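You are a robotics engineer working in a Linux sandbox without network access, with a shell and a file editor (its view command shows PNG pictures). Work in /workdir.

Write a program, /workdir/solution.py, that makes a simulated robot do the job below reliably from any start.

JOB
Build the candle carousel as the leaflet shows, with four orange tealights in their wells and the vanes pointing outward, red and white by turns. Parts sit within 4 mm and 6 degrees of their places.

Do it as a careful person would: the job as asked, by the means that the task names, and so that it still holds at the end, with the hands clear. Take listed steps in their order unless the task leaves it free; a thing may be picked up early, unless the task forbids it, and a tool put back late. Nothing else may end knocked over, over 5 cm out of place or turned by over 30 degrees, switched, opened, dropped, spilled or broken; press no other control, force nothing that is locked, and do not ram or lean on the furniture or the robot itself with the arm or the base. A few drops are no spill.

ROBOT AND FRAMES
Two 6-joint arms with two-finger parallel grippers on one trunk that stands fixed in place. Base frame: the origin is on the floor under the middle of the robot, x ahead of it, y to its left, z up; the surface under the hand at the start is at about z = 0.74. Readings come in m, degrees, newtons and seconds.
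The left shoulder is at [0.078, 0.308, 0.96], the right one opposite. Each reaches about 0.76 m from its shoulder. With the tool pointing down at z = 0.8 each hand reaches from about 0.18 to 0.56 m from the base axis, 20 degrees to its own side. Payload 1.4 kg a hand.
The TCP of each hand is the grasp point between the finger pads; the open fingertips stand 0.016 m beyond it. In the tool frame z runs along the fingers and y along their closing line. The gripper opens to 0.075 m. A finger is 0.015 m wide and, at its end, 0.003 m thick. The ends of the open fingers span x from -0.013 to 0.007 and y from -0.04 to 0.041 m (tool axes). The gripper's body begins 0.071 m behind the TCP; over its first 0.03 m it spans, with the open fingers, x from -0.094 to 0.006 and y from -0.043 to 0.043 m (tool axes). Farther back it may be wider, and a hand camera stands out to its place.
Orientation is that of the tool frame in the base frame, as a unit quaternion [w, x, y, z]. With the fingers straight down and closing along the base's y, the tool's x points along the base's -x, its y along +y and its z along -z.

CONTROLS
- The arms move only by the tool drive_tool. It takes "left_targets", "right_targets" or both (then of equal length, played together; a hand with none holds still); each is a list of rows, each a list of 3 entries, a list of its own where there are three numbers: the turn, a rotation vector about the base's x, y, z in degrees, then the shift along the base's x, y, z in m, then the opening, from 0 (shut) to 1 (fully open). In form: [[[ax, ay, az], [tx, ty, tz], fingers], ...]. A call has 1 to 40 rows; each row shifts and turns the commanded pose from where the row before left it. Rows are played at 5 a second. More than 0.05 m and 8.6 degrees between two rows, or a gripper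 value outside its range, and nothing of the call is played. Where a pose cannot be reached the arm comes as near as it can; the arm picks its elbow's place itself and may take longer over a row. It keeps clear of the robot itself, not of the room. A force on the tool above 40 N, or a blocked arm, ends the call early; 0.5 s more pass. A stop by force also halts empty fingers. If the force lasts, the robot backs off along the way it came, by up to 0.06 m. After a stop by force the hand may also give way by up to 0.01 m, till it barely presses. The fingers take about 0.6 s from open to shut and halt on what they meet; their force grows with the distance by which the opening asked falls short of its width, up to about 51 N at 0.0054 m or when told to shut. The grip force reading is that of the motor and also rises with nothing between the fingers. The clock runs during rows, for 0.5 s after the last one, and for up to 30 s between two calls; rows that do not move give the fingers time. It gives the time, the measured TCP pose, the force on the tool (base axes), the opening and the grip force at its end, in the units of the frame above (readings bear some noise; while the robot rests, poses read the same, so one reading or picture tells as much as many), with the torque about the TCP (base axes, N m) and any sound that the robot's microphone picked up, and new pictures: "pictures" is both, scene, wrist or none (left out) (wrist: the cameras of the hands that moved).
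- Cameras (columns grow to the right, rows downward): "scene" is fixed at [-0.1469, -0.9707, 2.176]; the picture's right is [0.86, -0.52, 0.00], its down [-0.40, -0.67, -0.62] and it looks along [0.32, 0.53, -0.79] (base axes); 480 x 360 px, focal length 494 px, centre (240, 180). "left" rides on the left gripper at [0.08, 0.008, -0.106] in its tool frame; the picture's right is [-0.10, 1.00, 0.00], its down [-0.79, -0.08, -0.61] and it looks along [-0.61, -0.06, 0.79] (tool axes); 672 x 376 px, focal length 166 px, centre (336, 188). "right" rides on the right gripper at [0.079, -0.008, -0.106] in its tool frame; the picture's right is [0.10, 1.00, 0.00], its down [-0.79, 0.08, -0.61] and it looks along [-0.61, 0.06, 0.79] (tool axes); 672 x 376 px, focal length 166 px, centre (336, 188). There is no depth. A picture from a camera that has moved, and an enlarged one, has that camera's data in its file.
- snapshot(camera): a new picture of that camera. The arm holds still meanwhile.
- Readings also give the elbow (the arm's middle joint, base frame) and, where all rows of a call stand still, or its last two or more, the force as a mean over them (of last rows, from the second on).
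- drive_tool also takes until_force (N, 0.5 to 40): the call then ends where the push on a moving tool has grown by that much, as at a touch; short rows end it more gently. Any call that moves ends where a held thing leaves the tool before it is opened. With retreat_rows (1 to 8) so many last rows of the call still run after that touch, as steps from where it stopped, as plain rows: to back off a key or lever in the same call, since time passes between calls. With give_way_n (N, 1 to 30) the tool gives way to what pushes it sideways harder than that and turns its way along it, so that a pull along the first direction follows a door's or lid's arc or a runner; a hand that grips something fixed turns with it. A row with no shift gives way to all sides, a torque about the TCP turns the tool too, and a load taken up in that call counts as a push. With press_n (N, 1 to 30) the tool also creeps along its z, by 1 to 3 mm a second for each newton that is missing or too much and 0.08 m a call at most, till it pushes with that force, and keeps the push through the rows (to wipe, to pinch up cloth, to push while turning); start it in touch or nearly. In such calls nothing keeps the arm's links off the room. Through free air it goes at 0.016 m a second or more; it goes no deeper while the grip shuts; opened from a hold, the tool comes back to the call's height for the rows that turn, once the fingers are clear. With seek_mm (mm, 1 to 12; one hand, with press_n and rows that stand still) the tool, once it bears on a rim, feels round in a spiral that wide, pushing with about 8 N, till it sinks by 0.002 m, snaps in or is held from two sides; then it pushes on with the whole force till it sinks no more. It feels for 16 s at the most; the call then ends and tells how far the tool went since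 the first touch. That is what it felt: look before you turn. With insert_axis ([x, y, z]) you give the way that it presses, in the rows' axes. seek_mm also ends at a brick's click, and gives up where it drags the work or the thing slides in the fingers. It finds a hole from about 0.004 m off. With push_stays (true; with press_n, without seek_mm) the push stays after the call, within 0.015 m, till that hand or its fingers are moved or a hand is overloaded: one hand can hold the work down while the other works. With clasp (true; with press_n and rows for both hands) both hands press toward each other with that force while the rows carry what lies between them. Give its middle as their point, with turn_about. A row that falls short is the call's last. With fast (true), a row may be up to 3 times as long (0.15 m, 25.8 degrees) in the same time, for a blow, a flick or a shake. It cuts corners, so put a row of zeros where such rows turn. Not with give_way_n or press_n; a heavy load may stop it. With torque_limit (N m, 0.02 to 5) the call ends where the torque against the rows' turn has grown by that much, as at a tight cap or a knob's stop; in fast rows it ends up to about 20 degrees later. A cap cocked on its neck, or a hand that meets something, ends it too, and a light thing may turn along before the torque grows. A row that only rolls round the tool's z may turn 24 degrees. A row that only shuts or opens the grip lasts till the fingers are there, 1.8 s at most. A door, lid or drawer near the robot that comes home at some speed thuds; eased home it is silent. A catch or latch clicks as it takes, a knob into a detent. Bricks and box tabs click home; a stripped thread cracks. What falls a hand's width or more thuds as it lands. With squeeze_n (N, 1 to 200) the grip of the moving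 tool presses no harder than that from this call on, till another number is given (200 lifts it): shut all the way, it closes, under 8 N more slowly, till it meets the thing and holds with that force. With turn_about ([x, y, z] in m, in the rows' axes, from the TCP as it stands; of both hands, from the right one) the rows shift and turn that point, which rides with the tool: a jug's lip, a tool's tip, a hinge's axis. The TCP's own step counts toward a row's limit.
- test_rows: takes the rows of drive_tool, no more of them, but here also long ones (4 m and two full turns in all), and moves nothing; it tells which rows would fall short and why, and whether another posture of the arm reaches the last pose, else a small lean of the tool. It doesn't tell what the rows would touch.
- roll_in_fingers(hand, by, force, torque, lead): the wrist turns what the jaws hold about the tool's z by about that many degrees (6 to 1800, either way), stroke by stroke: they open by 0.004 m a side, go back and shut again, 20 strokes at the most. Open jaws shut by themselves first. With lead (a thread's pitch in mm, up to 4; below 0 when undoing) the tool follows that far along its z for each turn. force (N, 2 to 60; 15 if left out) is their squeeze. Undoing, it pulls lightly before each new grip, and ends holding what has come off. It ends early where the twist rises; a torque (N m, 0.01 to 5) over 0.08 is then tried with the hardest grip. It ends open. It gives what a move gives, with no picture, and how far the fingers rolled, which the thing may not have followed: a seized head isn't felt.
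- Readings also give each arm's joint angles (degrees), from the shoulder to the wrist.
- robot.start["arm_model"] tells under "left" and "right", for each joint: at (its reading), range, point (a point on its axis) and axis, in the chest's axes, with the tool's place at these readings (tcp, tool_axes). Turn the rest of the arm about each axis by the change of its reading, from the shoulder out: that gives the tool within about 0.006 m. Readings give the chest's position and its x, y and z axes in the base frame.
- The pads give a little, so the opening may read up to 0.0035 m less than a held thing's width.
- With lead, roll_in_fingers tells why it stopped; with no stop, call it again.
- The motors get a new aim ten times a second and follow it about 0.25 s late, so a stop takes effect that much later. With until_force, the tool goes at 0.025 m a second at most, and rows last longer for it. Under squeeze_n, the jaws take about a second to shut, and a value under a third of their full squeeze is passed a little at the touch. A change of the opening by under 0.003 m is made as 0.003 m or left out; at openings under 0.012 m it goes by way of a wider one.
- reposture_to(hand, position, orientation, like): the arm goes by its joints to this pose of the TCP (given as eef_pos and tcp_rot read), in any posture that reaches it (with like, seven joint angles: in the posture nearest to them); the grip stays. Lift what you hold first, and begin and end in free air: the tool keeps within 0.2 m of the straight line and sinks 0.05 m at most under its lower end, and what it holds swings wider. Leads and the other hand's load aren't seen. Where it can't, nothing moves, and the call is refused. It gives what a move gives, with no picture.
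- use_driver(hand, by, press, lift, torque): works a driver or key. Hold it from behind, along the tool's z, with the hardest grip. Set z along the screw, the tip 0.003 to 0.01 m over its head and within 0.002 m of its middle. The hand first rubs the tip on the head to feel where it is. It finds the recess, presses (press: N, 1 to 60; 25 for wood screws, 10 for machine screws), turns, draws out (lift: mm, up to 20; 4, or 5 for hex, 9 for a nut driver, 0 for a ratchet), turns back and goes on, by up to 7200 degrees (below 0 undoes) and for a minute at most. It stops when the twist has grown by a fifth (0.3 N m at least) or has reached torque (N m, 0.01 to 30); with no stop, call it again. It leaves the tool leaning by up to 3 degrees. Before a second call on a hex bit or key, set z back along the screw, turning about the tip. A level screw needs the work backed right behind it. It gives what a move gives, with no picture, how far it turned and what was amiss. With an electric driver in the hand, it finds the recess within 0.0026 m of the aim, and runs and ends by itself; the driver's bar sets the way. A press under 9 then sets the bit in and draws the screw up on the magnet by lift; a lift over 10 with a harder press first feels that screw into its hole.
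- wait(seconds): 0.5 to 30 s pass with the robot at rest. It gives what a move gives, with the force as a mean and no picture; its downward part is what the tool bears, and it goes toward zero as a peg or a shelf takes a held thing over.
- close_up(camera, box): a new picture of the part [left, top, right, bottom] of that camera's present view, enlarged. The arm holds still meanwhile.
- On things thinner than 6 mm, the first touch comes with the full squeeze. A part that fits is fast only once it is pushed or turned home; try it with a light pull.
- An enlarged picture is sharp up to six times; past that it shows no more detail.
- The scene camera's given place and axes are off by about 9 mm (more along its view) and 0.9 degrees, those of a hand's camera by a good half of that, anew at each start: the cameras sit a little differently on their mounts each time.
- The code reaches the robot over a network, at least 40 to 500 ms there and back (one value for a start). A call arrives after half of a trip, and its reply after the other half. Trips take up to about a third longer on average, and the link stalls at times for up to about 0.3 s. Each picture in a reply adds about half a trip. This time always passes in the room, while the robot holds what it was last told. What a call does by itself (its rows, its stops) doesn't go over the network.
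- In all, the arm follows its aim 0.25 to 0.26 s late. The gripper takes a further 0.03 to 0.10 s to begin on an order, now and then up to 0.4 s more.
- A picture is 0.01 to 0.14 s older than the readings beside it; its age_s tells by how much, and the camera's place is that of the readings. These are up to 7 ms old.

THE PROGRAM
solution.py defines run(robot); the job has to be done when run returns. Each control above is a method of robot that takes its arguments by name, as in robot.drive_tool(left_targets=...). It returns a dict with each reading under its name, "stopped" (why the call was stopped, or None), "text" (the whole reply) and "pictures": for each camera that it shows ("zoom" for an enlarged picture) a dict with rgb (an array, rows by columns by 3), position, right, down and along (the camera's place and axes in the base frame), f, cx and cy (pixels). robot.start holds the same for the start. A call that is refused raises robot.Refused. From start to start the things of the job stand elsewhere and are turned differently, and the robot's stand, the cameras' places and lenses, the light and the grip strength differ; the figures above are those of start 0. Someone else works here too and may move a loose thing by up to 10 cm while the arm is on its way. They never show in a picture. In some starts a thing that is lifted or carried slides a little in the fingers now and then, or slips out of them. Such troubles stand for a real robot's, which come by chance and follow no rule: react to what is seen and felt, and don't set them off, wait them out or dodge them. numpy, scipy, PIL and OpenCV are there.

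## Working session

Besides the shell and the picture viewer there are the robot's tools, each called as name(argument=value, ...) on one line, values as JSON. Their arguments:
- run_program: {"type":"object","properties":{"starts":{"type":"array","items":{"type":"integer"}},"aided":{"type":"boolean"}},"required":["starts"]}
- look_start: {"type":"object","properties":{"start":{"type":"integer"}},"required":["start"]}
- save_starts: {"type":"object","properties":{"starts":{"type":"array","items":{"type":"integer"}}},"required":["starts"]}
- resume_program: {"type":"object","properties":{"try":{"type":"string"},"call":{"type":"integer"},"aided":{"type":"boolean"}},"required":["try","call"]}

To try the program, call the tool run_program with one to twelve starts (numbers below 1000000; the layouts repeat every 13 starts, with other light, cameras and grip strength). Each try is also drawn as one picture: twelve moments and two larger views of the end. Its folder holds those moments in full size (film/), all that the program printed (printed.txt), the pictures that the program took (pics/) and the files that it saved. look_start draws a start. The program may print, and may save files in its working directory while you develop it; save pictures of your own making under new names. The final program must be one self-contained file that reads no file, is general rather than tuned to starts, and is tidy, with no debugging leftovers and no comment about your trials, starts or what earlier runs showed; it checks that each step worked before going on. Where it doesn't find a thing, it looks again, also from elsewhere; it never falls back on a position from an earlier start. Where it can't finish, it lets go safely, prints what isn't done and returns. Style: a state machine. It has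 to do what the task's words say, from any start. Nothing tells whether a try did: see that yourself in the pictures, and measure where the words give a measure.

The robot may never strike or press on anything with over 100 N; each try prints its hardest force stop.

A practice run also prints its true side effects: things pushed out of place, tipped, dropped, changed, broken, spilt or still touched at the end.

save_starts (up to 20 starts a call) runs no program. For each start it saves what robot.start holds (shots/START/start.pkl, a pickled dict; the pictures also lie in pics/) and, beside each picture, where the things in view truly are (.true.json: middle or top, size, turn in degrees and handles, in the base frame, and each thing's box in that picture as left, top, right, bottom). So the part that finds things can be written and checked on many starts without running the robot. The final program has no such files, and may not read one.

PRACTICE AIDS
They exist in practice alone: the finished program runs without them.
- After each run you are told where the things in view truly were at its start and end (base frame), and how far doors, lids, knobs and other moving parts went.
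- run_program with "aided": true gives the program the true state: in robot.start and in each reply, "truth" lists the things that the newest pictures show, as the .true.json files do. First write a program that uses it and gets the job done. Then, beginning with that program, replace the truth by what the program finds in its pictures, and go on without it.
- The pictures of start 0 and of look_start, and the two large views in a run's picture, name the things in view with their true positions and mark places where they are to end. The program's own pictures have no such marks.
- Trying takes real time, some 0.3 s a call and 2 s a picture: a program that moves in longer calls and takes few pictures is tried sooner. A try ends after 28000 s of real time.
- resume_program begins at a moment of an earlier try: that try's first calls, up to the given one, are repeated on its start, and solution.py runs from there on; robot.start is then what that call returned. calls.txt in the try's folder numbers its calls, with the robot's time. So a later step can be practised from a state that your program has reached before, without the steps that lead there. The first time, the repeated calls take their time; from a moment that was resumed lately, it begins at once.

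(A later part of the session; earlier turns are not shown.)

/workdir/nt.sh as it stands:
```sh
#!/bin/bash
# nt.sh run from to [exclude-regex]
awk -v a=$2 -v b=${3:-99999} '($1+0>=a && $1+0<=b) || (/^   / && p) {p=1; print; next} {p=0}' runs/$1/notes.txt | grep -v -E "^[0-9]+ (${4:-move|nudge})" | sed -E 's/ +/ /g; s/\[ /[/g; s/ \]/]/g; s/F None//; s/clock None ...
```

View /workdir/tmp/m.png

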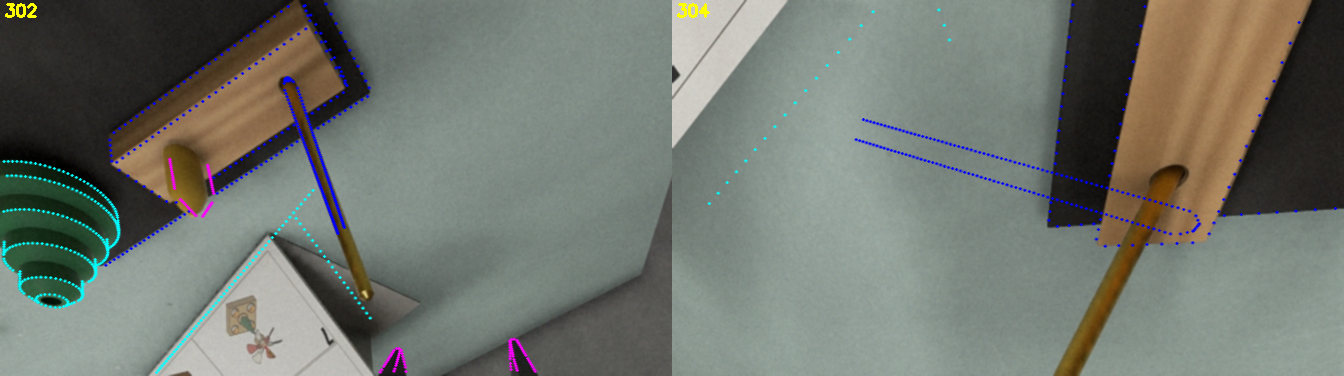

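```bash
cd /workdir && cat src/h_plan.py
```

```text
# ---------------------------------------------------------------- keeping clear

TRANSIT, BULK = 0.012, 0.006
TRUNK = [block((-100, -560, 700), (182, 560, 840), 50), block((-100, -360, 800), (110, 360, 905), 50),
         block((-150, -100, 900), (126, 100, 1500), 50)]
UNSURVEYED = block((100, -900, 700), (900, 900, 915), 30)
YONDER = [block((-50, -600, 0), (500, -115, 70), 20), block((-500, 600, 0), (500, 800, 700), 30),
          block((180, -250, 0), (500, 300, 300), 20)]


class Room:
    """What an arm has to keep clear of. partner gives the other arm's joints and opening, if it counts.
    A load is a shape with its pose in the tool frame."""

    def __init__(self, scene, arm, partner=None, skip=None):
        self.arm, self.balls = arm, np.zeros((0, 3))
        things = [t for t in scene.things if t.known and t is not skip and t is not arm.held]
        if not partner:
            things = [t for t in things if t is not arm.partner.held]
        solids = [(t.shape, t.T, BULK * (t.kind is LEAFLET)) for t in things] + [(s, np.eye(4), BULK) for s in TRUNK]
        if not scene.surveyed:
            solids.append((UNSURVEYED, np.eye(4), BULK))
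        if partner:
            T, self.balls = arm.partner.balls(partner[0])
            solids += [(jaws(partner[1]), T, 0.001), (PALM, T, BULK)]
        self.sure = len(solids)
        leaflet, board = scene.of_kind(LEAFLET)[0], scene.of_kind(VANE_BOARD)[0]
        for zone, beside in zip(YONDER, (board, scene.base, None if leaflet.known else scene.base)):
            if beside and beside.known:
                solids.append((zone, pose(None, [*beside.T[:2, 3], TABLE]), 0))
        self.solids, self.inverses = solids, [inv(T) for _, T, _ in solids]
        self.middles = np.array([apply(T, shape.middle) for shape, T, _ in solids])
        self.radii = np.array([shape.radius + extra for shape, _, extra in solids])

    def near(self, points, reach, count):
        far = np.linalg.norm(self.middles[:count, None] - points, axis=2).min(1)
        return np.flatnonzero(far < self.radii[:count] + reach)

    def slack(self, q, width, load=None, enough=0.025):
        """How far the arm is from touching anything; bulky parts are to stay a little farther off."""
        T, balls = self.arm.balls(q)
        least = min(enough, (balls[:, 2] - Arm.RADII).min() - TABLE - BULK)
        bodies = [(jaws(width), T, 0), (PALM, T, BULK)] + ([(load[0], T @ load[1], 0)] if load else [])
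        for shape, B, extra in bodies:
            least = min(least, apply(B, shape.corners)[:, 2].min() - TABLE - extra)
            for others, radii in ((self.balls, Arm.RADII[:len(self.balls)]), (balls[:7], Arm.RADII[:7])):
                least = min(least, shape.distance(apply(inv(B), others), least + BULK, radii) - BULK)
            for i in self.near(apply(B, shape.middle), shape.radius + least + extra, None if extra else self.sure):
                other, O, more = self.solids[i]
                least = min(least, clearance(shape, B, other, O, least + extra + more) - extra - more)
        for i in self.near(balls, Arm.RADII.max() + least + BULK, None):
            least = self.solids[i][0].distance(apply(self.inverses[i], balls), least + BULK, Arm.RADII) - BULK
        apart = np.linalg.norm(balls[:, None] - self.balls, axis=2) - Arm.RADII[:, None] - Arm.RADII[:len(self.balls)]
        return min(least, apart.min(initial=1) - 2 * BULK)

    def free_line(self, A, B, width, margins, load=None):
        """Whether the tool can go straight from A to B; margins gives the slack needed at both ends (mm)."""
        step = gap(A, B)
        shares = np.linspace(0, 1, int(np.linalg.norm(step[:3]) / 0.012) + 2)
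        q, room = self.arm.solve(np.array([nudged(A, s * step) for s in shares]))
        needs = np.interp(shares, (0, 1), margins) * MM
        free = (self.slack(p, width, load, need + 1e-4) >= need for p, need in zip(q, needs))
        return room.min() > 1.5 * RAD and all(free)

    def waypoints(self, A, B):
        """Joint angles of poses by which the tool might get from A to B."""
        vias = [shifted(T, h * EZ) for T in (A, B) for h in (0.02, 0.05, 0.1, 0.16)] + [home_pose(self.arm)]
        vias += [backed(T, d) for T in (A, B) for d in (0.03, 0.07)]
        vias += [shifted(T, d * heading(k * math.pi / 3)) for T in (A, B) for d in (0.04, 0.1) for k in range(6)]
        middle = (A[:3, 3] + B[:3, 3]) / 2
        places = middle * (1, 1, 0) + RANDOM.uniform((-0.17, -0.15, 0.9), (0.05, 0.15, 1.13), (50, 3))
        q, room = self.arm.solve(np.concatenate([vias, poses(hand_turns(self.arm, middle, 50), places)]))
        return q[room > 2 * RAD]

    def route(self, goal, width, load=None):
        """A free way to the joint angles goal, as the corners of a path; a narrow one only if no wide one is found."""
        arm = self.arm
        ends = [(arm.pose_at(q), self.slack(q, width, load)) for q in (arm.q, goal)]

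        def spread(A, B):
            step = gap(A, B)
            return np.linalg.norm(step[:3]) + 0.15 * np.linalg.norm(step[3:])

        def spare(q, margin):
            T = arm.pose_at(q)
            slack = self.slack(q, width, load)
            return slack if slack >= min(margin, *(s - 0.001 + 12 * margin * spread(E, T) for E, s in ends)) else None

        def passable(a, b, margin):
            marks = [arm.pose_at(q) for q in np.linspace(a, b, 5)]
            length, s = sum(map(spread, marks, marks[1:])) + 1e-6, 0.0
            while s < 1:
                slack = spare(b + s * (a - b), margin)
                if slack is None:
                    return False
                s += max(0.005, slack - 0.004) / length
            return True

        for margin in (TRANSIT, 0.007, 0.004, 0.002):
            nodes = np.vstack([arm.q, goal, self.waypoints(ends[0][0], ends[1][0])])
            usable = functools.lru_cache(maxsize=None)(lambda i: i == 1 or spare(nodes[i], margin) is not None)
            path = shortest_way(nodes, lambda i, j: usable(j) and passable(nodes[i], nodes[j], margin))
            if path:
                return path
        raise Setback(f'no free way for the {arm.side} arm')


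def shortest_way(nodes, linked, tries=400):
    """The postures on the shortest way from the first of the nodes to the second, or None."""
    far = np.linalg.norm((nodes[:, None] - nodes) * (1, 1, 0.8, 0.5, 0.5, 0.3), axis=2) + 0.05
    ways, queue = {0: []}, [(far[0, j] + far[j, 1], far[0, j], j, 0) for j in range(1, len(nodes))]
    heapq.heapify(queue)
    while queue and tries and 1 not in ways:
        _, cost, i, before = heapq.heappop(queue)
        if i not in ways:
            tries -= 1
            if linked(before, i):
                ways[i] = ways[before] + [nodes[i]]
                for j in set(range(len(nodes))) - set(ways):
                    heapq.heappush(queue, (cost + far[i, j] + far[j, 1], cost + far[i, j], j, i))
    return ways.get(1)


def home_pose(arm):
    return pose(frame(-EZ, -heading(0.25 * arm.sign)) @ rot(-EY * 10 * RAD), (0.27, 0.36 * arm.sign, 1.03))


def hand_turns(arm, point, count, low=(-15, -45, -100), high=(95, 45, 100)):
    """Random orientations of the tool near a point: leaning outward, leaning aside and rolled, in degrees."""
    angles = RANDOM.uniform(low, high, (count, 3)) * (-RAD, RAD, RAD)
    return frame(-EZ, (arm.shoulder - point) * (1, 1, 0)) @ Rotation.from_euler('YXZ', angles).as_matrix()


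def strain(q, room, care=1.0):
    """How awkward postures are: near the joints' ends, across the trunk, with the wrist bent aside, or stretched out,
    which counts by the care that the work takes, since a stretched arm follows small steps poorly."""
    turn, _, elbow, _, aside, roll = np.moveaxis(q / RAD, -1, 0)
    cost = np.exp(-room / (7 * RAD)) * 2 + (np.maximum(turn - 40, 0) / 25) ** 2 + ((aside - 90) / 55) ** 2
    cost += (roll / 150) ** 2 + care * (np.maximum(70 - elbow, 0) / 30) ** 2
    return np.where(room > 4.5 * RAD, cost, np.inf)


# ---------------------------------------------------------------- where to look from

def vantage(scene, arm, point, distance, rate, sights, tries=30):
    """Joint angles from which the arm's camera sees the point. rate(ways, q) gives the cost of lines of sight;
    each sight is some points that are to show, and the thing to which they belong."""
    count, other = 4000, arm.partner
    R, lens = hand_turns(arm, point, count), arm.lens(np.eye(4))
    ways = np.einsum('nij,nj->ni', R, lens.rays(RANDOM.uniform((0.27, 0.14), (0.73, 0.4), (count, 2)) * lens.size))
    farther = RANDOM.uniform(1, 1.4, count)
    T = poses(R, point - ways * distance * farther[:, None] - R @ lens.eye)
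    q, room = arm.solve(T)
    uv = lens.project((np.vstack([points[:12] for points, _ in sights]) - T[:, None, :3, 3]) @ R)[0]
    cost = np.nan_to_num(rate(ways, q) + 0.2 * np.linalg.norm(q - arm.q, axis=1)) + 0.3 * strain(q, room)
    cost += 0.6 * farther + 3 * (1 - lens.inside(uv, 5).mean(1)) + np.where(T[:, 2, 3] > TABLE + 0.1, 0, np.inf)
    space, found = Room(scene, arm, (other.q, other.width)), []
    for i in np.argsort(cost)[:600]:
        if cost[i] == np.inf or len(found) == tries or (found and cost[i] > min(found)[0]):
            break
        if space.slack(q[i], arm.width, arm.load, 0.016) > 0.015:
            hidden = max(hidden_share(scene, arm, T[i], space.balls, *sight) for sight in sights)
            found.append((cost[i] + 3 * hidden, i))
    if not found:
        raise Setback(f'the {arm.side} arm finds no place to look from')
    return q[min(found)[1]]


def hidden_share(scene, arm, T, balls, X, thing):
    """How many of the points X of a thing would be hidden by others with the tool at T."""
    eye = arm.lens(T).eye
    rays = unit(X - eye)
    along = np.clip(rays @ (balls - eye).T, 0, np.linalg.norm(X - eye, axis=1)[:, None])
    hidden = (np.linalg.norm(eye + along[..., None] * rays[:, None] - balls, axis=2) < Arm.RADII).any(1)
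    for shape, B in scene.blockers(thing, arm) + [(jaws(arm.width), T)]:
        hidden |= shape.hides(apply(inv(B), X), apply(inv(B), eye))
    return hidden.sum() / max(len(X), 1)


def from_above(elevation, others=(), apart=50, tried=()):
    """Rates lines of sight: they are to look down by about that many degrees, to differ from the others
    by the angle apart, and a little from those that were tried."""
    def rate(ways, _):
        cost = ((np.arcsin(-ways[:, 2]) / RAD - elevation) / 25) ** 2
        for other, least in [(way, apart) for way in others] + [(way, 30) for way in tried]:
            cost += 4 * (1 - np.minimum(np.arccos(np.abs(ways @ other).clip(0, 1)) / (least * RAD), 1)) ** 2
        return cost
    return rate


# ---------------------------------------------------------------- how to get a part to its seat

SPINS = np.array([pose(rot(EZ * a * RAD)) for a in range(0, 360, 10)])


class Seat:
    """A place on a host. The part's tip (a height on its axis) goes in at the mouth by depth, if it is aimed to within
    leeway; it is let go when it has no more than fall to go. All are given in mm."""

    def __init__(self, kind, host, mouth, tip, depth, leeway, fall=0.0, turn=0.0):
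        self.kind, self.host, self.part = kind, host, None
        self.tip, self.depth, self.leeway, self.fall = tip * MM * EZ, depth * MM, leeway, fall * MM
        self.local = pose(rot(EZ * turn), np.array(mouth) * MM - self.tip - self.depth * EZ)

    @property
    def T(self):
        return self.host.T @ self.local

    @property
    def mouth(self):
        return apply(self.T, self.tip + self.depth * EZ)

    def raised(self, height):
        return self.T @ pose(None, height * EZ)

    def course(self, arm, q, height):
        """The part's pose at a height over the seat, and the slant of its way. Through the mouth it goes on the arc
        that the shoulder gives alone, which leaves the other joints exact; it comes upright when it is well inside."""
        _, points, axes = arm.chain.links(q)
        speed, over = cross(axes[1], self.mouth - points[1]), height - self.depth + 0.0005
        slant = speed / speed[2] if over > -0.0045 else EZ
        T = shifted(self.raised(height), (slant - EZ) * over)
        lean = max(over + min(0.55 * (self.depth - self.fall), 0.011), 0) / speed[2]
        return turn_about(apply(T, self.tip), axes[1] * lean) @ T, slant


def spins_of(kind):
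    return SPINS[:1] if kind in VANES else SPINS


class Choices:
    """For each of some grips, the best of some poses of the part at which an arm can hold it, worked out when asked.
    clear(grip, j, T) tells whether pose number j, with the tool at T, is free."""

    def __init__(self, arm, grips, places, rise, clear, care, ease=0.0):
        self.grips, self.clear, self.found = grips, clear, {}
        self.tools = places @ np.array([g.G for g in grips])[:, None]
        ends = map(arm.solve, (self.tools, shifted(self.tools, rise * EZ)))
        self.costs = np.maximum(*(strain(q, room + ease, care) for q, room in ends)) + [[g.cost] for g in grips]
        self.least = self.costs.min(1)

    def best(self, i):
        """The cost and the number of the pose for grip i; the cost is infinite if there is none."""
        if i not in self.found:
            order = [j for j in np.argsort(self.costs[i])[:24] if self.costs[i, j] < np.inf]
            free = ((self.costs[i, j], j) for j in order if self.clear(self.grips[i], j, self.tools[i, j]))
            self.found[i] = next(free, (np.inf, None))
        return self.found[i]

    def possible(self, count):
        """The numbers of the best grips that will do."""
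        order = [i for i in np.argsort(self.least) if self.least[i] < np.inf]
        return list(itertools.islice((i for i in order if self.best(i)[0] < np.inf), count))


class Planner:
    """Finds the grips, and hand-overs if need be, by which one part gets to one of some seats."""

    def __init__(self, scene, part, shunned=()):
        self.scene, self.part, self.shunned = scene, part, shunned
        self.grips, self.spins = grips_of(part.kind), spins_of(part.kind)
        self.rooms = {arm: Room(scene, arm, skip=part) for arm in scene.arms}
        self.starts = {arm: self.pickings(arm) for arm in scene.arms}
        self.places = self.endings = None

    def toward(self, seats):
        self.places = [(seat, spin) for seat in seats for spin in self.spins]
        self.endings = {arm: self.fittings(arm, self.grips) for arm in self.scene.arms}
        return self

    def fittings(self, arm, grips, ease=0):
        """The ways to fit the part; ease cuts the margins, for a grip that has turned out a little unlike its plan."""
        room, margins = Room(self.scene, arm, skip=self.part), (1 - ease, 1.5 - ease)

        def clear(grip, j, T):
            seat = self.places[j][0]
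            hover = shifted(T, (seat.depth + HOVER) * seat.T[:3, 2])
            return (room.free_line(T, hover, grip.width + 0.004, margins)
                    and room.free_line(T, backed(T, STANDOFF), grip.loose, margins))

        choices = Choices(arm, grips, np.array([seat.raised(0.7 * seat.fall) @ spin for seat, spin in self.places]),
                          self.places[0][0].depth + HOVER, clear, 5, ease * RAD)
        choices.least[[not grip.good for grip in grips]] = np.inf
        return choices

    def pickings(self, arm):
        """The ways to take the part up. One that stands in a rack must not be twisted, or it jams in its hole."""
        room, racked = self.rooms[arm], self.scene.rack_of(self.part)
        margins = (0.3, 2.5 if racked or self.shunned else 5)

        def clear(grip, _, T):
            return (room.free_line(T, backed(T, STANDOFF), grip.wide, margins)
                    and room.free_line(T, shifted(T, STANDOFF * EZ), grip.width, (0.3, 3)))

        choices = Choices(arm, self.grips, self.part.T @ self.spins, STANDOFF, clear, 1.5)
        if racked:
            choices.least[[grip.twists for grip in self.grips]] = np.inf
        for G in self.shunned:
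            alike = np.array([grip.resembles(G) for grip in self.grips])
            choices.least += 1.5 * alike
            choices.costs += 1.5 * alike[:, None]
        return choices

    def meeting(self, giver, held, prices):
        """The best way to pass the part from the grip held into one of the other arm's grips, which have their prices:
        (cost, the grip, the giver's tool pose), or None."""
        taker, count = giver.partner, 1000
        grips = [g.turned(a * RAD) for g in prices for a in range(0, 360, 20)] if len(self.spins) > 1 else prices
        grips = [g for g in grips if hands_apart(held, g)]
        if not grips:
            return None
        places = RANDOM.uniform((0.3, -0.17, 0.86), (0.45, 0.17, 1.06), (count, 3))
        A = poses(hand_turns(giver, places.mean(0), count, (-10, -50, -110), (100, 50, 110)), places)
        B = (A @ inv(held.G))[:, None] @ np.array([g.G for g in grips])
        qa, room = giver.solve(A)
        qb, other_room = taker.solve(B)
        cost = (strain(qa, room) + 2 * (places[:, 2] - 0.86))[:, None] + strain(qb, other_room)
        cost += [prices[g.source] + 1 for g in grips]
        fifth = np.partition(cost, 4, axis=0)[4]
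        cost[cost > fifth] = np.inf
        for i, j in zip(*np.unravel_index(np.argsort(cost, None)[:90], cost.shape)):
            if cost[i, j] == np.inf:
                break
            grip = grips[j]
            if (self.rooms[giver].slack(qa[i], held.wide, (self.part.shape, inv(held.G))) > TRANSIT
                    and Room(self.scene, taker, (qa[i], held.width), self.part).free_line(
                        B[i, j], backed(B[i, j], STANDOFF), grip.wide, (1, 4))
                    and Room(self.scene, giver, (qb[i, j], grip.width), self.part).free_line(
                        A[i], backed(A[i], STANDOFF), held.loose, (0, 2))):
                return cost[i, j], grip, A[i]
        return None

    def hand_over(self, giver, held, depth):
        """A meeting from which the part can be fitted after depth hand-overs in all, or None."""
        ends = self.endings[giver.partner]
        if depth == 1:
            return self.meeting(giver, held, {self.grips[i]: ends.best(i)[0] for i in ends.possible(14)})
        goals = [self.grips[i] for i in self.endings[giver].possible(14)]
        grips = [g for g in self.grips
                 if not (g.askew or g.snug) and any(len(self.spins) > 1 or hands_apart(g, goal) for goal in goals)]
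        for _ in range(8):
            first = self.meeting(giver, held, {g: g.cost for g in grips})
            if not first:
                break
            second = self.hand_over(giver.partner, first[1], 1)
            if second:
                return first[0] + second[0], *first[1:]
            grips = [g for g in grips if not g.resembles(first[1].source.G)]
        return None

    def pick(self, depth):
        """The cost, the arm and the grip with which to take the part up for depth hand-overs, or None."""
        options = []
        for arm, picks in self.starts.items():
            ends = self.endings[arm]
            least = picks.least + (0 if depth else ends.least)
            for i in picks.possible(6 // depth) if depth else np.argsort(least):
                if least[i] >= min([np.inf] + [option[0] for option in options]):
                    break
                cost, j = picks.best(i)
                if cost < np.inf:
                    grip = self.grips[i].turned(j * 10 * RAD)
                    rest = self.hand_over(arm, grip, depth) if depth else ends.best(i)
                    options += [(cost + rest[0], arm, grip)] if rest and rest[0] < np.inf else []
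        return min(options, key=lambda option: option[0], default=None)


def cheapest(plan_for):
    """The plan that costs least; more hand-overs are only tried while they might pay."""
    best = None
    for depth in range(3):
        if not best or best[0] > 1 + 2 * depth:
            best = min(filter(None, (best, plan_for(depth))), key=lambda plan: plan[0], default=None)
    return best


@functools.lru_cache(maxsize=30000)
def hands_apart(held, grip):
    """Whether a hand can come and take the grip while another has the grip held."""
    if grip.G[:3, 2] @ held.G[:3, 2] > 0.5:
        return False
    return (clearance(jaws(held.loose), held.G, jaws(grip.wide), grip.G, 0.004) > 0.003
            and clearance(PALM, held.G, PALM, grip.G, 0.016) > 0.015)


def swept(T, hub, turn):
    """The poses through which T passes as it is turned with the hub."""
    steps = np.linspace(0, turn, int(abs(turn) / (5 * RAD)) + 2)
    return steps, np.array([turn_about(hub.T[:3, 3], hub.T[:3, 2] * a) @ T for a in steps])


def fork_for(scene, hub, turn):
    """The arm, the seated vane and the grip with which the hub can be swung farthest toward the turn, and how far."""
    options = []
    for arm, vane, grip in itertools.product(scene.arms, scene.of_kind(*VANES), forks()):
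        if vane.seat:
            steps, tools = swept(vane.T @ grip.G, hub, turn)
            costs = np.maximum.accumulate(strain(*arm.solve(tools)))
            costs += grip.cost + 15 * grip.width + 2.5 * np.abs(steps - turn)
            k = np.argmin(costs)
            if costs[k] < np.inf and abs(steps[k]) > 15 * RAD:
                options.append((costs[k], arm, vane, grip, steps[k]))
    for _, arm, vane, grip, reach in sorted(options, key=lambda option: option[0])[:150]:
        free = True
        for step in (0, reach, reach / 2):
            with hub.supposed(hub.spun(step)):
                T = vane.T @ grip.G
                free = free and Room(scene, arm, skip=vane).free_line(T, backed(T, STANDOFF), grip.loose, (1.5, 3))
        if free:
            return arm, vane, grip, reach
    raise Setback('no way is found to turn the hub')


def pushed(part, A, way):
    """Where a part should come to lie if shut fingers go that way from the pose A."""
    T, spread, count = part.T, 0.55 * part.shape.radius, 14
    for B in (shifted(A, way * (k + 1) / count) for k in range(count)):
        if clearance(jaws(SHUT), B, part.shape, T, 0.002) < 0.0005:
            middle = apply(T, part.shape.middle)
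            lever = cross(EZ, apply(B, FINGERTIP * EZ) - middle) / spread
            slide = np.linalg.solve(np.eye(3) + np.outer(lever, lever), way / count)
            T = shifted(turn_about(middle, EZ * (lever @ slide) / spread) @ T, slide)
    return T


def pushes(scene, arm, part):
    """Ways to push the part with shut fingers, the easiest first: the tool's pose, its way, and the part's new pose."""
    count, corners = 3000, part.corners
    points = 0.25 * part.middle + 0.75 * RANDOM.choice(corners, count)
    ways = 0.06 * unit(RANDOM.normal(size=(count, 3)) * (1, 1, 0))
    A = poses(hand_turns(arm, part.middle, count, (-10, -25, -110), (50, 25, 110)), points - 0.45 * ways)
    A = backed(A, FINGERTIP)
    heights = corners[:, 2].min() + RANDOM.choice((0.004, 0.013), count)
    A[:, 2, 3] = heights - (A[:, 2, :3] @ jaws(SHUT).corners.T).min(1)
    along = np.einsum('nij,ni->nj', A[:, :3, :3], unit(ways))
    cost = np.maximum(strain(*arm.solve(A)), strain(*arm.solve(shifted(A, ways))))
    cost += 3 * np.minimum(along[:, 2], 0) ** 2 + np.minimum(along[:, 0], 0) ** 2 + RANDOM.uniform(0, 0.5, count)
    before, during = Room(scene, arm), Room(scene, arm, skip=part)
    others = [t for t in scene.things if t.known and t is not part]
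    for i in itertools.takewhile(lambda i: cost[i] < np.inf, np.argsort(cost)[:600]):
        B = shifted(A[i], ways[i])
        if before.free_line(A[i], backed(A[i], STANDOFF), SHUT, (3, 5)) and during.free_line(A[i], B, SHUT, (2.5, 2.5)):
            T = pushed(part, A[i], ways[i])
            if (np.linalg.norm(apply(T, part.shape.corners) - corners, axis=1).max() > 0.02
                    and all(clearance(part.shape, shifted(T, 0.003 * EZ), t.shape, t.T, 0.001) > 0 for t in others)):
                yield arm, A[i], ways[i], T


def push_for(scene, part):
    """The push that should leave the most ways to take the part up, nearer to the middle of the table."""
    options, arms = [], [] if scene.rack_of(part) else scene.arms
    for arm, A, way, T in itertools.chain(*(itertools.islice(pushes(scene, arm, part), 25) for arm in arms)):
        ahead = apply(T, part.shape.middle)[0]
        if ahead > min(0.36, part.middle[0]):
            with part.supposed(T):
                grips = sum(len(picks.possible(12)) for picks in Planner(scene, part).starts.values())
            options.append((grips - 30 * abs(ahead - 0.42), (arm, A, way, T)))
            if grips >= 12:
                break
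    if not options:
        raise Setback(f'no way is found to take or push the {part.kind.name}')
    return highest(options)[1]


def resting_place(scene, arm):
    """The tool's pose for laying the held part down on a free spot, as low and as upright as may be."""
    part, count, base = arm.held, 4000, scene.base.middle
    places = RANDOM.uniform((0.32, base[1] - 0.33, 0), (0.48, base[1] + 0.33, 0), (count, 3))
    T = poses(hand_turns(arm, places.mean(0), count, (-15, -60, -120), (80, 60, 120)), places)
    upward = (T @ part.local)[:, 2]
    lowest = (upward[:, :3] @ part.shape.corners.T).min(1)
    T[:, 2, 3] = TABLE + RANDOM.choice((0.003, 0.012), count) - lowest - upward[:, 3]
    cost = strain(*arm.solve(T)) + 100 * (T[:, 2, 3] + upward[:, 3] + upward[:, :3] @ part.shape.middle)
    cost += 8 * np.arccos(upward[:, 2].clip(-1, 1)) * (part.kind in (TEALIGHT, TREE, HUB, *VANES))
    room = Room(scene, arm)
    for i in np.argsort(cost)[:1500]:
        if (cost[i] < np.inf and room.free_line(T[i], shifted(T[i], STANDOFF * EZ), arm.grip.wide, (2, 12), arm.load)
                and room.free_line(T[i], backed(T[i], STANDOFF), arm.grip.wide, (2, 4))):
            return T[i]
    raise Setback(f'no free spot is found for the {part.kind.name}')
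```

```bash
cd /workdir && W=200 ./nt.sh 029_start1307 372 380 "surprise|steer|find|settle" | head -40; cat src/f_arm.py | sed -n 95,267p
```

```text
372 nudge [0. -0. 0. 0. -0.51 0.] [-0.02 0.03 -0.02 -0.04 -0.31 0.03] [0 0 0 0 0 0]
372 grasp left spindle err(tool) [-0.34 -0.82 -0.04 -0.18 -0.09 0.18] q [-14.14 48.45 77.66 17.68 83.81 -3.97] G [4.88 -0. 80.04] [-0.64 0. -0.77]
373 width 5.0 6.0
374 move left [-0.01 -2.72 -3.51 6.23 -0.01 -0.] [-0.06 1.65 1.49 0.69 0.2 -0.45]
375 measure left spindle NO sup 0.73 shown 0.62 r 0.15 [-0.33 1.18 -0.36 1.02 0.38 -0.11]
375 track spindle 0.88 0.84 [9.06 1.59 2.04 0.99 -3.87 -2.9]
375 state CARRY spindle  real 866 cpu 30
375 carry 0.14 fit
375 state FIT spindle  real 866 cpu 30
376 move left [47.04 -0.92 -4.6 2.83 6.63 6.86] [0.11 0.49 -0.66 0.74 -0.43 -0.35]
377 measure left spindle ok sup 0.94 shown 0.68 r 0.15 [-0.41 0. -0. 0.19 0.75 -0.16]
378 measure left base ok sup 0.95 shown 3.70 r 0.21 [0.37 2.54 -0.71 0.3 -0.02 0.19]
378 measure left spindle NO sup 0.72 shown 0.25 r 0.15 [1.37 -0.69 -0.83 -0.11 -0.36 0.02]
378 track spindle 0.92 0.92 [9.02 -6.39 -4.69 -6.34 -8.44 1.37]
379 move right [28.79 48.33 14.03 -115.2 -25.54 49.24] [-0.16 0.01 0.01 -0.09 -0.07 -0.02]
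380 measure right base ok sup 0.94 shown 2.81 r 0.18 [-0.18 -0.11 -0.09 -0.05 -0.17 -0.16]
380 measure right spindle NO sup 0.66 shown 0.30 r 0.16 [4.42 -1.48 -2.68 -3.02 -3.96 -0.18]
380 track spindle 0.96 0.95 [7.01 0.68 -1.13 -4.39 -4.37 4.85]
        levers = beyond @ places - beyond.sum(1)[:, None] * P
        return 9.81 * (levers[:, 0] * A[:, 1] - levers[:, 1] * A[:, 0])

    def follow(self, T, q):
        """Takes in where the motors are, from the tool's pose as read and rough joint angles."""
        guess, J = self.chain.jacobian(q)
        trust = np.repeat([1e4, 1e3], 3)
        q = q + np.linalg.lstsq(np.vstack([J * trust[:, None], np.eye(6) * 1.5e3]),
                                np.r_[gap(guess, T) * trust, np.zeros(6)], rcond=None)[0]
        if self.motors is not None:
            moved = q - self.motors
            self.play = np.clip(self.play + moved / (0.15 * RAD) * (np.abs(moved) > 0.05 * RAD), -1, 1)
            keep = np.exp(-((np.abs(moved) + 0.3 * np.abs(moved).max()) / (25 * RAD)) ** 1.3)
            self.flaws[3] *= keep
            self.unsettle(keep)
        self.motors, self.weights = q, np.array([np.ones(6), self.loads(q), self.play, np.ones(6)])
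        self.place()

    def unsettle(self, keep):
        self.belief.fade(slice(self.slot.stop - 6, self.slot.stop), keep, np.diag((1 - keep ** 2) * self.FLAWS[3] ** 2))

    def read(self, reply):
        self.width = reply[self.side + '_gripper_width']
        self.follow(from_reading(reply[self.side + '_eef_pos'], reply[self.side + '_tcp_rot']),
                    np.array(reply[self.side + '_joint angles'])[Chain.JOINTS] * RAD)

    def pose_at(self, q):
        return self.parent.T @ self.chain.forward(q)

    def balls(self, q):
        """The tool's pose, and the middles of balls that cover the links."""
        T, P, A = self.chain.links(q)
        motor = unit(P[4] - P[5] - (P[4] - P[5]) @ A[5] * A[5])
        middles = [*np.linspace(P[1], P[2], 5)[1:], *np.linspace(P[2], P[3], 6)[1:], P[4] + 0.025 * motor, P[4],
                   (P[3] + P[5]) / 2, P[5] - 0.01 * T[:3, 2], P[5] + 0.02 * T[:3, 2]]
        return self.parent.T @ T, apply(self.parent.T, middles)

    def solve(self, T):
        """Joint angles for one pose or many, and how far they are from their ends and from awkward postures."""
        q = self.chain.inverse(inv(self.parent.T) @ T)
        return q, np.nan_to_num(np.minimum(q - self.low, self.high - q).min(-1), nan=-1.0)

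    def lens(self, T=None):
        whole = self.robot.start['pictures'][self.side]
        C = self.camera.T if T is None else T @ self.camera.local
        return Lens(C, whole['f'], whole['rgb'].shape[1::-1], (whole['cx'], whole['cy']))

    def view(self, picture):
        C = pose(frame(picture['along'], picture['right']), picture['position'])
        self.follow(C @ inv(self.mount), self.motors)
        return View(picture, self.camera.T, self.cast)

    def look(self, points, border=0.008):
        """A picture that shows the points as large as is of use."""
        lens = self.lens()
        uv, depth = lens.project(np.atleast_2d(points))
        scale = lens.f / np.maximum(depth, 0.03)
        low = np.clip(uv - border * scale[:, None], 0, lens.size).min(0)
        high = np.clip(uv + border * scale[:, None], 0, lens.size).max(0)
        half = lens.size / 2 * min(1, max(*((high - low) / lens.size), 1 / 6, 0.2 * MM * scale.mean()))
        centre = np.clip((low + high) / 2, half, lens.size - half)
        box = [int(round(x)) for x in (*(centre - half), *(centre + half))]
        return self.view(self.robot.close_up(camera=self.side, box=box)['pictures']['zoom'])

    def drive(self, aims, **options):
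        """Plays the motors' aims, in rows that are short enough. The robot adds up the rows as it rounds them."""
        rows = []
        for aim in np.clip(aims, self.chain.low + 0.3 * RAD, self.chain.high - 0.3 * RAD):
            step = gap(self.command, self.chain.forward(aim))
            count = int(max(np.linalg.norm(step[:3]) / 0.044, np.linalg.norm(step[3:]) / (7.6 * RAD))) + 1
            for q in np.linspace(self.aim, aim, count + 1)[1:]:
                step = gap(self.command, self.chain.forward(q))
                shift, turn = np.round(step[:3], 4), np.round(step[3:] / RAD, 2)
                rows.append([turn.tolist(), shift.tolist(), self.opening])
                self.command = nudged(self.command, np.r_[shift, turn * RAD])
            self.aim = aim
        for first in range(0, len(rows), 40):
            reply = self.robot.drive_tool(**{self.side + '_targets': rows[first:first + 40]}, **options)
            self.read(reply)
            if reply['stopped']:
                for arm in (self, self.partner):
                    arm.aims_at(arm.motors, 4)
                raise Setback(f'the {self.side} arm was stopped: {reply["stopped"]}')
            if 'out of reach' in reply['text']:
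                self.aims_at(self.motors + self.lead(0, self.q), 6)
                raise Setback(f'the {self.side} arm fell short')

    def aims_at(self, aim, astray):
        """Takes note of where the robot aims the motors; the next astray moves are to show that more exactly."""
        self.aim, self.command, self.astray, self.leaning = aim.copy(), self.chain.forward(aim), astray, np.zeros(6)

    def lead(self, way, q):
        """How far the aim has to lead the joints for them to move that way (1 or -1), or to stay put (0)."""
        up, down = self.friction + self.BINDING * np.abs(self.loads(q))
        return (up + down) / 2 + way * (up - down) / 2

    def motor_step(self, q):
        return q - self.q - self.flaws[1] * (self.loads(q) - self.weights[1])

    def move(self, path, pace=0.04):
        """Runs through the joint angles of path, each joint led by its friction; pace is in m a row."""
        goals = [self.motors] + [self.motors + self.motor_step(q) for q in path]
        steps = [gap(self.chain.forward(a), self.chain.forward(b)) for a, b in zip(goals, goals[1:])]
        marks = np.cumsum([0] + [max(np.linalg.norm(s[:3]), 0.33 * np.linalg.norm(s[3:]), 1e-6) for s in steps])
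        times = np.linspace(0, 1, int(1.35 * marks[-1] / pace) + 3)
        times = marks[-1] * (0.3 * times + 0.7 * times ** 2 * (3 - 2 * times))
        ways = np.diff(goals, axis=0)
        ways = np.sign(ways) * (np.abs(ways) > 0.04 * RAD)
        aims = [np.array([np.interp(t, marks, column) for column in np.transpose(goals)]) for t in times]
        legs = np.minimum(np.searchsorted(marks, times, 'right'), len(ways)) - 1
        aims = [q + self.lead(ways[leg], q) for leg, q in zip(legs, aims)]
        self.leaning = np.zeros(6)
        self.drive(aims + [aims[-1]] * 3 + [goals[-1] + self.lead(0, goals[-1])])
        note('move', self.side, (goals[-1] - goals[0]) / RAD, (self.motors - goals[-1]) / RAD)
        miss = (goals[-1] - self.motors) * (np.abs(goals[-1] - goals[0]) > 1 * RAD)
        if self.astray:
            self.aims_at(self.aim - self.astray / 10 * miss, self.astray - 1)
        else:
            self.friction += 0.2 * np.clip(miss, -0.6 * RAD, 0.6 * RAD) * (ways[-1] == [[1], [-1]])
            self.friction = np.clip(self.friction, self.FRICTION - 0.6 * RAD, self.FRICTION + 0.6 * RAD)

    def relax(self):
        """Aims each joint where it is, so that the arm neither creeps nor presses on anything."""
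        self.leaning = np.zeros(6)
        self.drive([self.motors + self.lead(0, self.q)] * 2)

    def fingers(self, width, squeeze=10):
        self.opening = min(1.0, width / OPEN)
        self.drive([self.aim] * (3 if width else 7), squeeze_n=squeeze)

    def glide(self, T, pace=0.008, wholly=True):
        """Goes straight to the pose T; if not wholly, then as far as the arm can."""
        step = gap(self.T, T)
        count = int(np.linalg.norm(step[:3]) / 0.009) + 1
        q, room = self.solve(np.array([nudged(self.T, step * (k + 1) / count) for k in range(count)]))
        reached = np.minimum.accumulate(room) > -1 * RAD
        if not reached[-1 if wholly else 0] or (wholly and room[-1] < 0.5 * RAD):
            raise Setback(f'the {self.side} arm cannot reach')
        self.move(list(q[reached]), pace)

    def withdraw(self):
        """Draws the fingers back along themselves."""
        self.glide(backed(self.T, STANDOFF), wholly=False)

    def best_step(self, point, step, weights):
        """Joint steps for a small step of a point of the hand; weights @ error tells how much an error matters.
        A joint that is left stuck stays exact, so only those move that gain more than they scatter."""
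        J = weights @ carry(point - self.T[:3, 3]) @ np.kron(np.eye(2), self.parent.T[:3, :3]) @ self.J
        want, options = weights @ step, []
        scatter = self.SCATTER / (1, 1, math.sin(self.q[2] / 2), 1, 1, 1)
        for joints in JOINT_SETS:
            A, dq = J[:, joints], np.zeros(6)
            dq[joints] = np.linalg.solve(A.T @ A + 300 * np.eye(len(joints)), A.T @ want)
            cost = ((J @ dq - want) ** 2).sum() + ((A * scatter[joints]) ** 2).sum() + 0.3 * len(joints)
            outside = (np.minimum(self.q + dq - self.low, self.high - self.q - dq)[joints] < 0).any()
            options.append((cost + 1e3 * outside, joints, dq))
        return min(options, key=lambda option: option[0])[2]

    def nudge(self, point, step, weights):
        """Takes such a step if it does any good. A joint is first led a little short; while it goes on the same way,
        it keeps leaning on its friction."""
        dq = self.best_step(point, step, weights)
        if not dq.any():
            return False
        way, q = np.sign(dq), self.q + dq
        note('before nudge', self)
        dq = self.motor_step(q) * np.abs(way)
        going_on = (way == self.leaning) & (way != 0)
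        aim = np.where(going_on, self.aim, self.motors + self.lead(way, q) - way * 0.15 * RAD) + dq
        self.drive(np.linspace(aim - dq, aim, int(np.linalg.norm(step[:3]) / 0.004) + 2)[1:])
        self.leaning = way
        note('nudge', dq / RAD, (self.motors - Dev.motors) / RAD, going_on * 1)
        return True
```

```bash
cd /workdir && cat rp.py; cat tmp/cp.py; cat src/d_grips.py; grep -n "^STANDOFF\|^HOVER\|STANDOFF,.*=" src/*.py
```

```text
"""Offline replay: rp.replay(run, upto, hook) runs the try's own solution.py on its log."""
from dev import *
import io,os
class Done(BaseException): pass
def entries(run):
    out=[]
    with open(run+'/log.pkl','rb') as f:
        while True:
            try: out.append(pickle.load(f))
            except Exception: break
    return out
def dec(rep):
    rep=dict(rep); rep['pictures']={c:{**p,'rgb':cv2.imdecode(p['rgb'],1)[...,::-1].copy()} for c,p in rep['pictures'].items()}; return rep
class Refused(Exception): pass
class Player:
    Refused=Refused
    def __init__(s,L,n,upto): s.L={e[0]:e for e in L}; s.n=n; s.upto=upto; s.truth={}; s.last={}; s.start=dec(L[0][3])
    def __getattr__(s,name):
        if name.startswith('_'): raise AttributeError(name)
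        def call(**k):
            s.n+=1
            if s.n>s.upto or s.n>max(s.L): raise Done()
            if s.n not in s.L: raise Refused('replayed')
            e=s.L[s.n]
            if e[1]!=name: print('DESYNC',s.n,e[1],name); raise Done()
            rep=dec(e[3]); s.last=rep
            if rep.get('truth'): s.truth=rep['truth']
            return rep
        return call
def path(run): return run if '/' in str(run) else (f'runs/{run}' if '_' in str(run) else glob.glob(f'runs/{int(run):03d}_*')[0])
def module(run,own=True):
    import types
    m=types.ModuleType('sol'); sys.modules['sol']=m
    exec(compile(open(path(run)+'/solution.py' if own else 'solution.py').read(),'solution.py','exec'),m.__dict__); return m
def checkpoints(run): return sorted(int(os.path.basename(f)[3:-4]) for f in glob.glob(path(run)+'/cp_*.pkl'))
def replay(run,first,upto,hook=None,own=True,quiet=True,m=None):
    m=m or module(run,own); n=max(c for c in checkpoints(run) if c<first or c==min(checkpoints(run)))
    m.Dev.robot=Player(entries(path(run)),n,upto); m.Dev.out=io.StringIO() if quiet else sys.stdout
    job,state=m.restore(f'{path(run)}/cp_{n}.pkl'); m.Dev.job=job; m.Dev.robot.start=m.Dev.first
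    m.Dev.hook=lambda tag,*a: hook and hook(m,m.Dev.robot.n,tag,*a)
    try: job.run(getattr(job,state))
    except Done: pass
    return m,job
def overlays(run,calls,own=True):
    ims={}
    def hook(m,n,tag,*a):
        if n in calls and tag in('measure','fit','inspect','track','find'):
            fr=sys._getframe(3); view=fr.f_locals.get('view'); sc=m.Dev.job.scene
            ims[n]=(view,[(t.shape,t.T) for t in sc.things if t.known]+[(m.jaws(x.width),x.T) for x in sc.arms],view.C.copy())
    for n in calls:
        if n not in ims: m,job=replay(run,n,max(c for c in calls if c<n+25),hook,own)
    out=[]
    for n in calls:
        if n not in ims: continue
        view,items,C=ims[n]; view.C=C; im=np.clip(view.rgb,0,255).astype(np.uint8).copy()
        for k,it in enumerate(items):
            _,P,uv,nn,tone,ol=view.edge_points(*it,[b for b in items if b is not it])
            for p in uv: cv2.circle(im,tuple(int(x) for x in p*16),14,[(0,255,0),(0,255,255),(255,0,255),(0,0,255)][k%4],-1,cv2.LINE_AA,4)
        out.append((n,im))
    return out
if __name__=='__main__':
    run=sys.argv[1]; calls=[int(x) for x in sys.argv[2].split(',')]; mode=sys.argv[3] if len(sys.argv)>3 else 'over'
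    if mode=='raw':
        L={e[0]:e for e in entries(path(run))}; out=[(n,list(dec(L[n][3])['pictures'].values())[0]['rgb']) for n in calls]
    else: out=overlays(run,calls)
    k=len(out); show([i for n,i in out],1 if k==1 else 2 if k<=6 else 3,1.0 if k<=6 else 0.7,[str(n) for n,i in out])
import sys; sys.path.insert(0,'/workdir')
from rp import *
def at(run,n,own=False):
    m=module(run,own); m.Dev.robot=Player(entries(path(run)),n,n); m.Dev.out=sys.stdout
    job,state=m.restore(f'{path(run)}/cp_{n}.pkl'); m.Dev.job=job; m.Dev.robot.start=m.Dev.first; m.Dev.hook=lambda *a:None
    return m,job


# ---------------------------------------------------------------- ways to hold the parts

class Grip:
    """The tool's pose in the frame of a part that it holds, across a width. good tells if it will do for fitting.
    A grip that is askew takes the part by its edges; the pads may then turn it square. A snug one is made with
    the fingers opened less than usual."""

    good, askew, snug = True, False, False

    def __init__(self, G, width, cost=0.0, **traits):
        self.G, self.width, self.cost, self.source = G, width, cost, self
        vars(self).update(traits)

    def turned(self, spin):
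        return Grip(**{**vars(self), 'G': pose(rot(EZ * spin)) @ self.G}) if spin else self

    def resembles(self, G):
        return np.linalg.norm(gap(G, self.G) / np.repeat([0.013, 0.42], 3)) < 1

    def fits(self, width):
        """Whether fingers that have shut to this width can have the part between them."""
        return 0.96 * (0.008 if self.askew else self.width) - 0.0037 < width < self.width + 0.005

    @property
    def twists(self):
        """Whether the pads may turn the part by much."""
        return self.askew and self.width > 0.0095

    @property
    def wide(self):
        """The opening with which the fingers come."""
        return min(OPEN, self.width + (0.009 if self.askew or self.snug else 0.014))

    @property
    def loose(self):
        """The opening with which they go."""
        return min(OPEN, self.width + 0.009)


def grips_at(shape, point, closing, way, width, bite, pitches, cost=0.0, good=True, **traits):
    """Grips on a point that lies bite (mm) deep between the pads, pitched about the closing line from way."""
    found, fingers = [], jaws_shape(round(width + 1.5))
    for sense, pitch in itertools.product((1, -1), pitches):
        R = frame(way, sense * cross(closing, way)) @ rot(-EY * pitch * RAD)
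        G = pose(R, np.array(point) * MM - R @ (-0.0005, 0, FINGERTIP - bite * MM))
        if clearance(fingers, G, shape, np.eye(4), 0.01) > 0 and clearance(PALM, G, shape, np.eye(4), 0.01) > 0.006:
            more = (wrap(pitch - 25, 360) / 60) ** 2 * good
            found.append(Grip(G, width * MM, cost + more, good=good and -10 <= pitch <= 65, **traits))
    return found


def round_grips(kind, *bands):
    """Grips across a round part; a band gives height, width, bite and cost."""
    pitches = sorted({*range(-20, 66, 10), *range(-165, 181, 15)} - {-15, 15, 45})
    return [g for h, width, bite, cost in bands
            for g in grips_at(kind.shape, (0, 0, h), EY, -EZ, width, bite, pitches, cost) if g.G[1, 1] > 0]


def root_grips():
    """Grips on a vane's root: from above, a little rolled, from the side, on the peg, and across its edges."""
    at = functools.partial(grips_at, RED_VANE.shape)
    for x, z, bite, cost in ((11, 7, 4, 0), (16, 7, 4, 0.1), (3, 7, 4, 0.2), (13, 9, 3, 0.4)):
        yield from at((x, 0, z), EY, -EZ, 8, bite, range(-165, 181, 15), cost)
    for x, roll in itertools.product((12, 16), (4, -4, 8, -8)):
        R, width = rot(roll * RAD * EX), 8 + abs(roll) / 7
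        yield from at((x, 0, 8), R[:, 1], -R[:, 2], width, 3.5, range(-30, 46, 15), roll ** 2 / 16, askew=True)
    for way in (EY, -EY):
        yield from at((15, 0, 6.25), EZ, way, 12.5, 3.5, range(-45, 46, 15), 0.5, False)
        yield from at((0, 0, -6), EX, way, 8, 3, range(-60, 61, 20), 1.0, False)
    yield from at((0, 0, -9.5), EX, EZ, 8, 3, range(-60, 61, 15), 0.8, False)
    for roll in [a * RAD for a in range(0, 360, 15) if a % 90]:
        R, width = rot(roll * EX), 8 * abs(math.cos(roll)) + 12.5 * abs(math.sin(roll))
        for bite, cost in ((6, 1.2), (3.5, 2.0)):
            cost += abs(wrap(roll, math.pi / 2))
            yield from at((14, 0, 6.25), R[:, 1], -R[:, 2], width, bite, range(-60, 61, 20), cost, False, askew=True)


def blade_grips():
    """Grips on a vane's blade: by its faces, and as a last resort by its edges."""
    at, blade = functools.partial(grips_at, RED_VANE.shape), rot(BLADE_PITCH * EX)
    for point, way in (((64, -8, 0), EY), ((64, 8, 0), -EY)):
        yield from at(blade @ point + BLADE_AXIS * EZ, blade[:, 2], blade @ way, 2.2, 7, range(-40, 41, 20), 0.4, False)
    yield from at((72, 0, BLADE_AXIS), blade[:, 2], -EX, 2.2, 7, range(-40, 41, 20), 0.3, False)
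    yield from at((72, 0, BLADE_AXIS), blade[:, 1], -blade[:, 2], 44, 3.5, range(-30, 31, 15), 7, False, snug=True)


@functools.lru_cache(maxsize=None)
def forks():
    """Ways to straddle a seated vane, over its root or its blade."""
    return [g for point, width in (((16, 0, 8), 8), ((34, 0, 3), 25), ((34, 0, 3), 33))
            for g in grips_at(RED_VANE.shape, point, EY, -EZ, width, 4, range(-60, 76, 15))]


@functools.lru_cache(maxsize=None)
def grips_of(kind):
    if kind in VANES:
        return [*root_grips(), *blade_grips()] if kind is RED_VANE else grips_of(RED_VANE)
    return round_grips(kind, *{
        TEALIGHT: [(11.5, 38, 3, 0), (13, 38, 2.5, 0.4)],
        SPINDLE: [(55, 6, 9, 0), (75, 6, 9, 0), (95, 6, 9, 0.2), (120, 6, 9, 0.6)],
        TREE: [(51, 30, 3, 0.1), (35, 40, 3, 0.1), (18, 50, 6, 0), (66.5, 20, 3, 0.6)],
        HUB: [(-12, 59.8, 7, 0), (-7, 59.8, 5, 0.2)],
        FINIAL: [(13, 16, 6, 0.2), (18, 16, 5, 0), (22, 16, 4, 0.3)]}[kind])
src/f_arm.py:6:STANDOFF, HOVER = 0.035, 0.022
```

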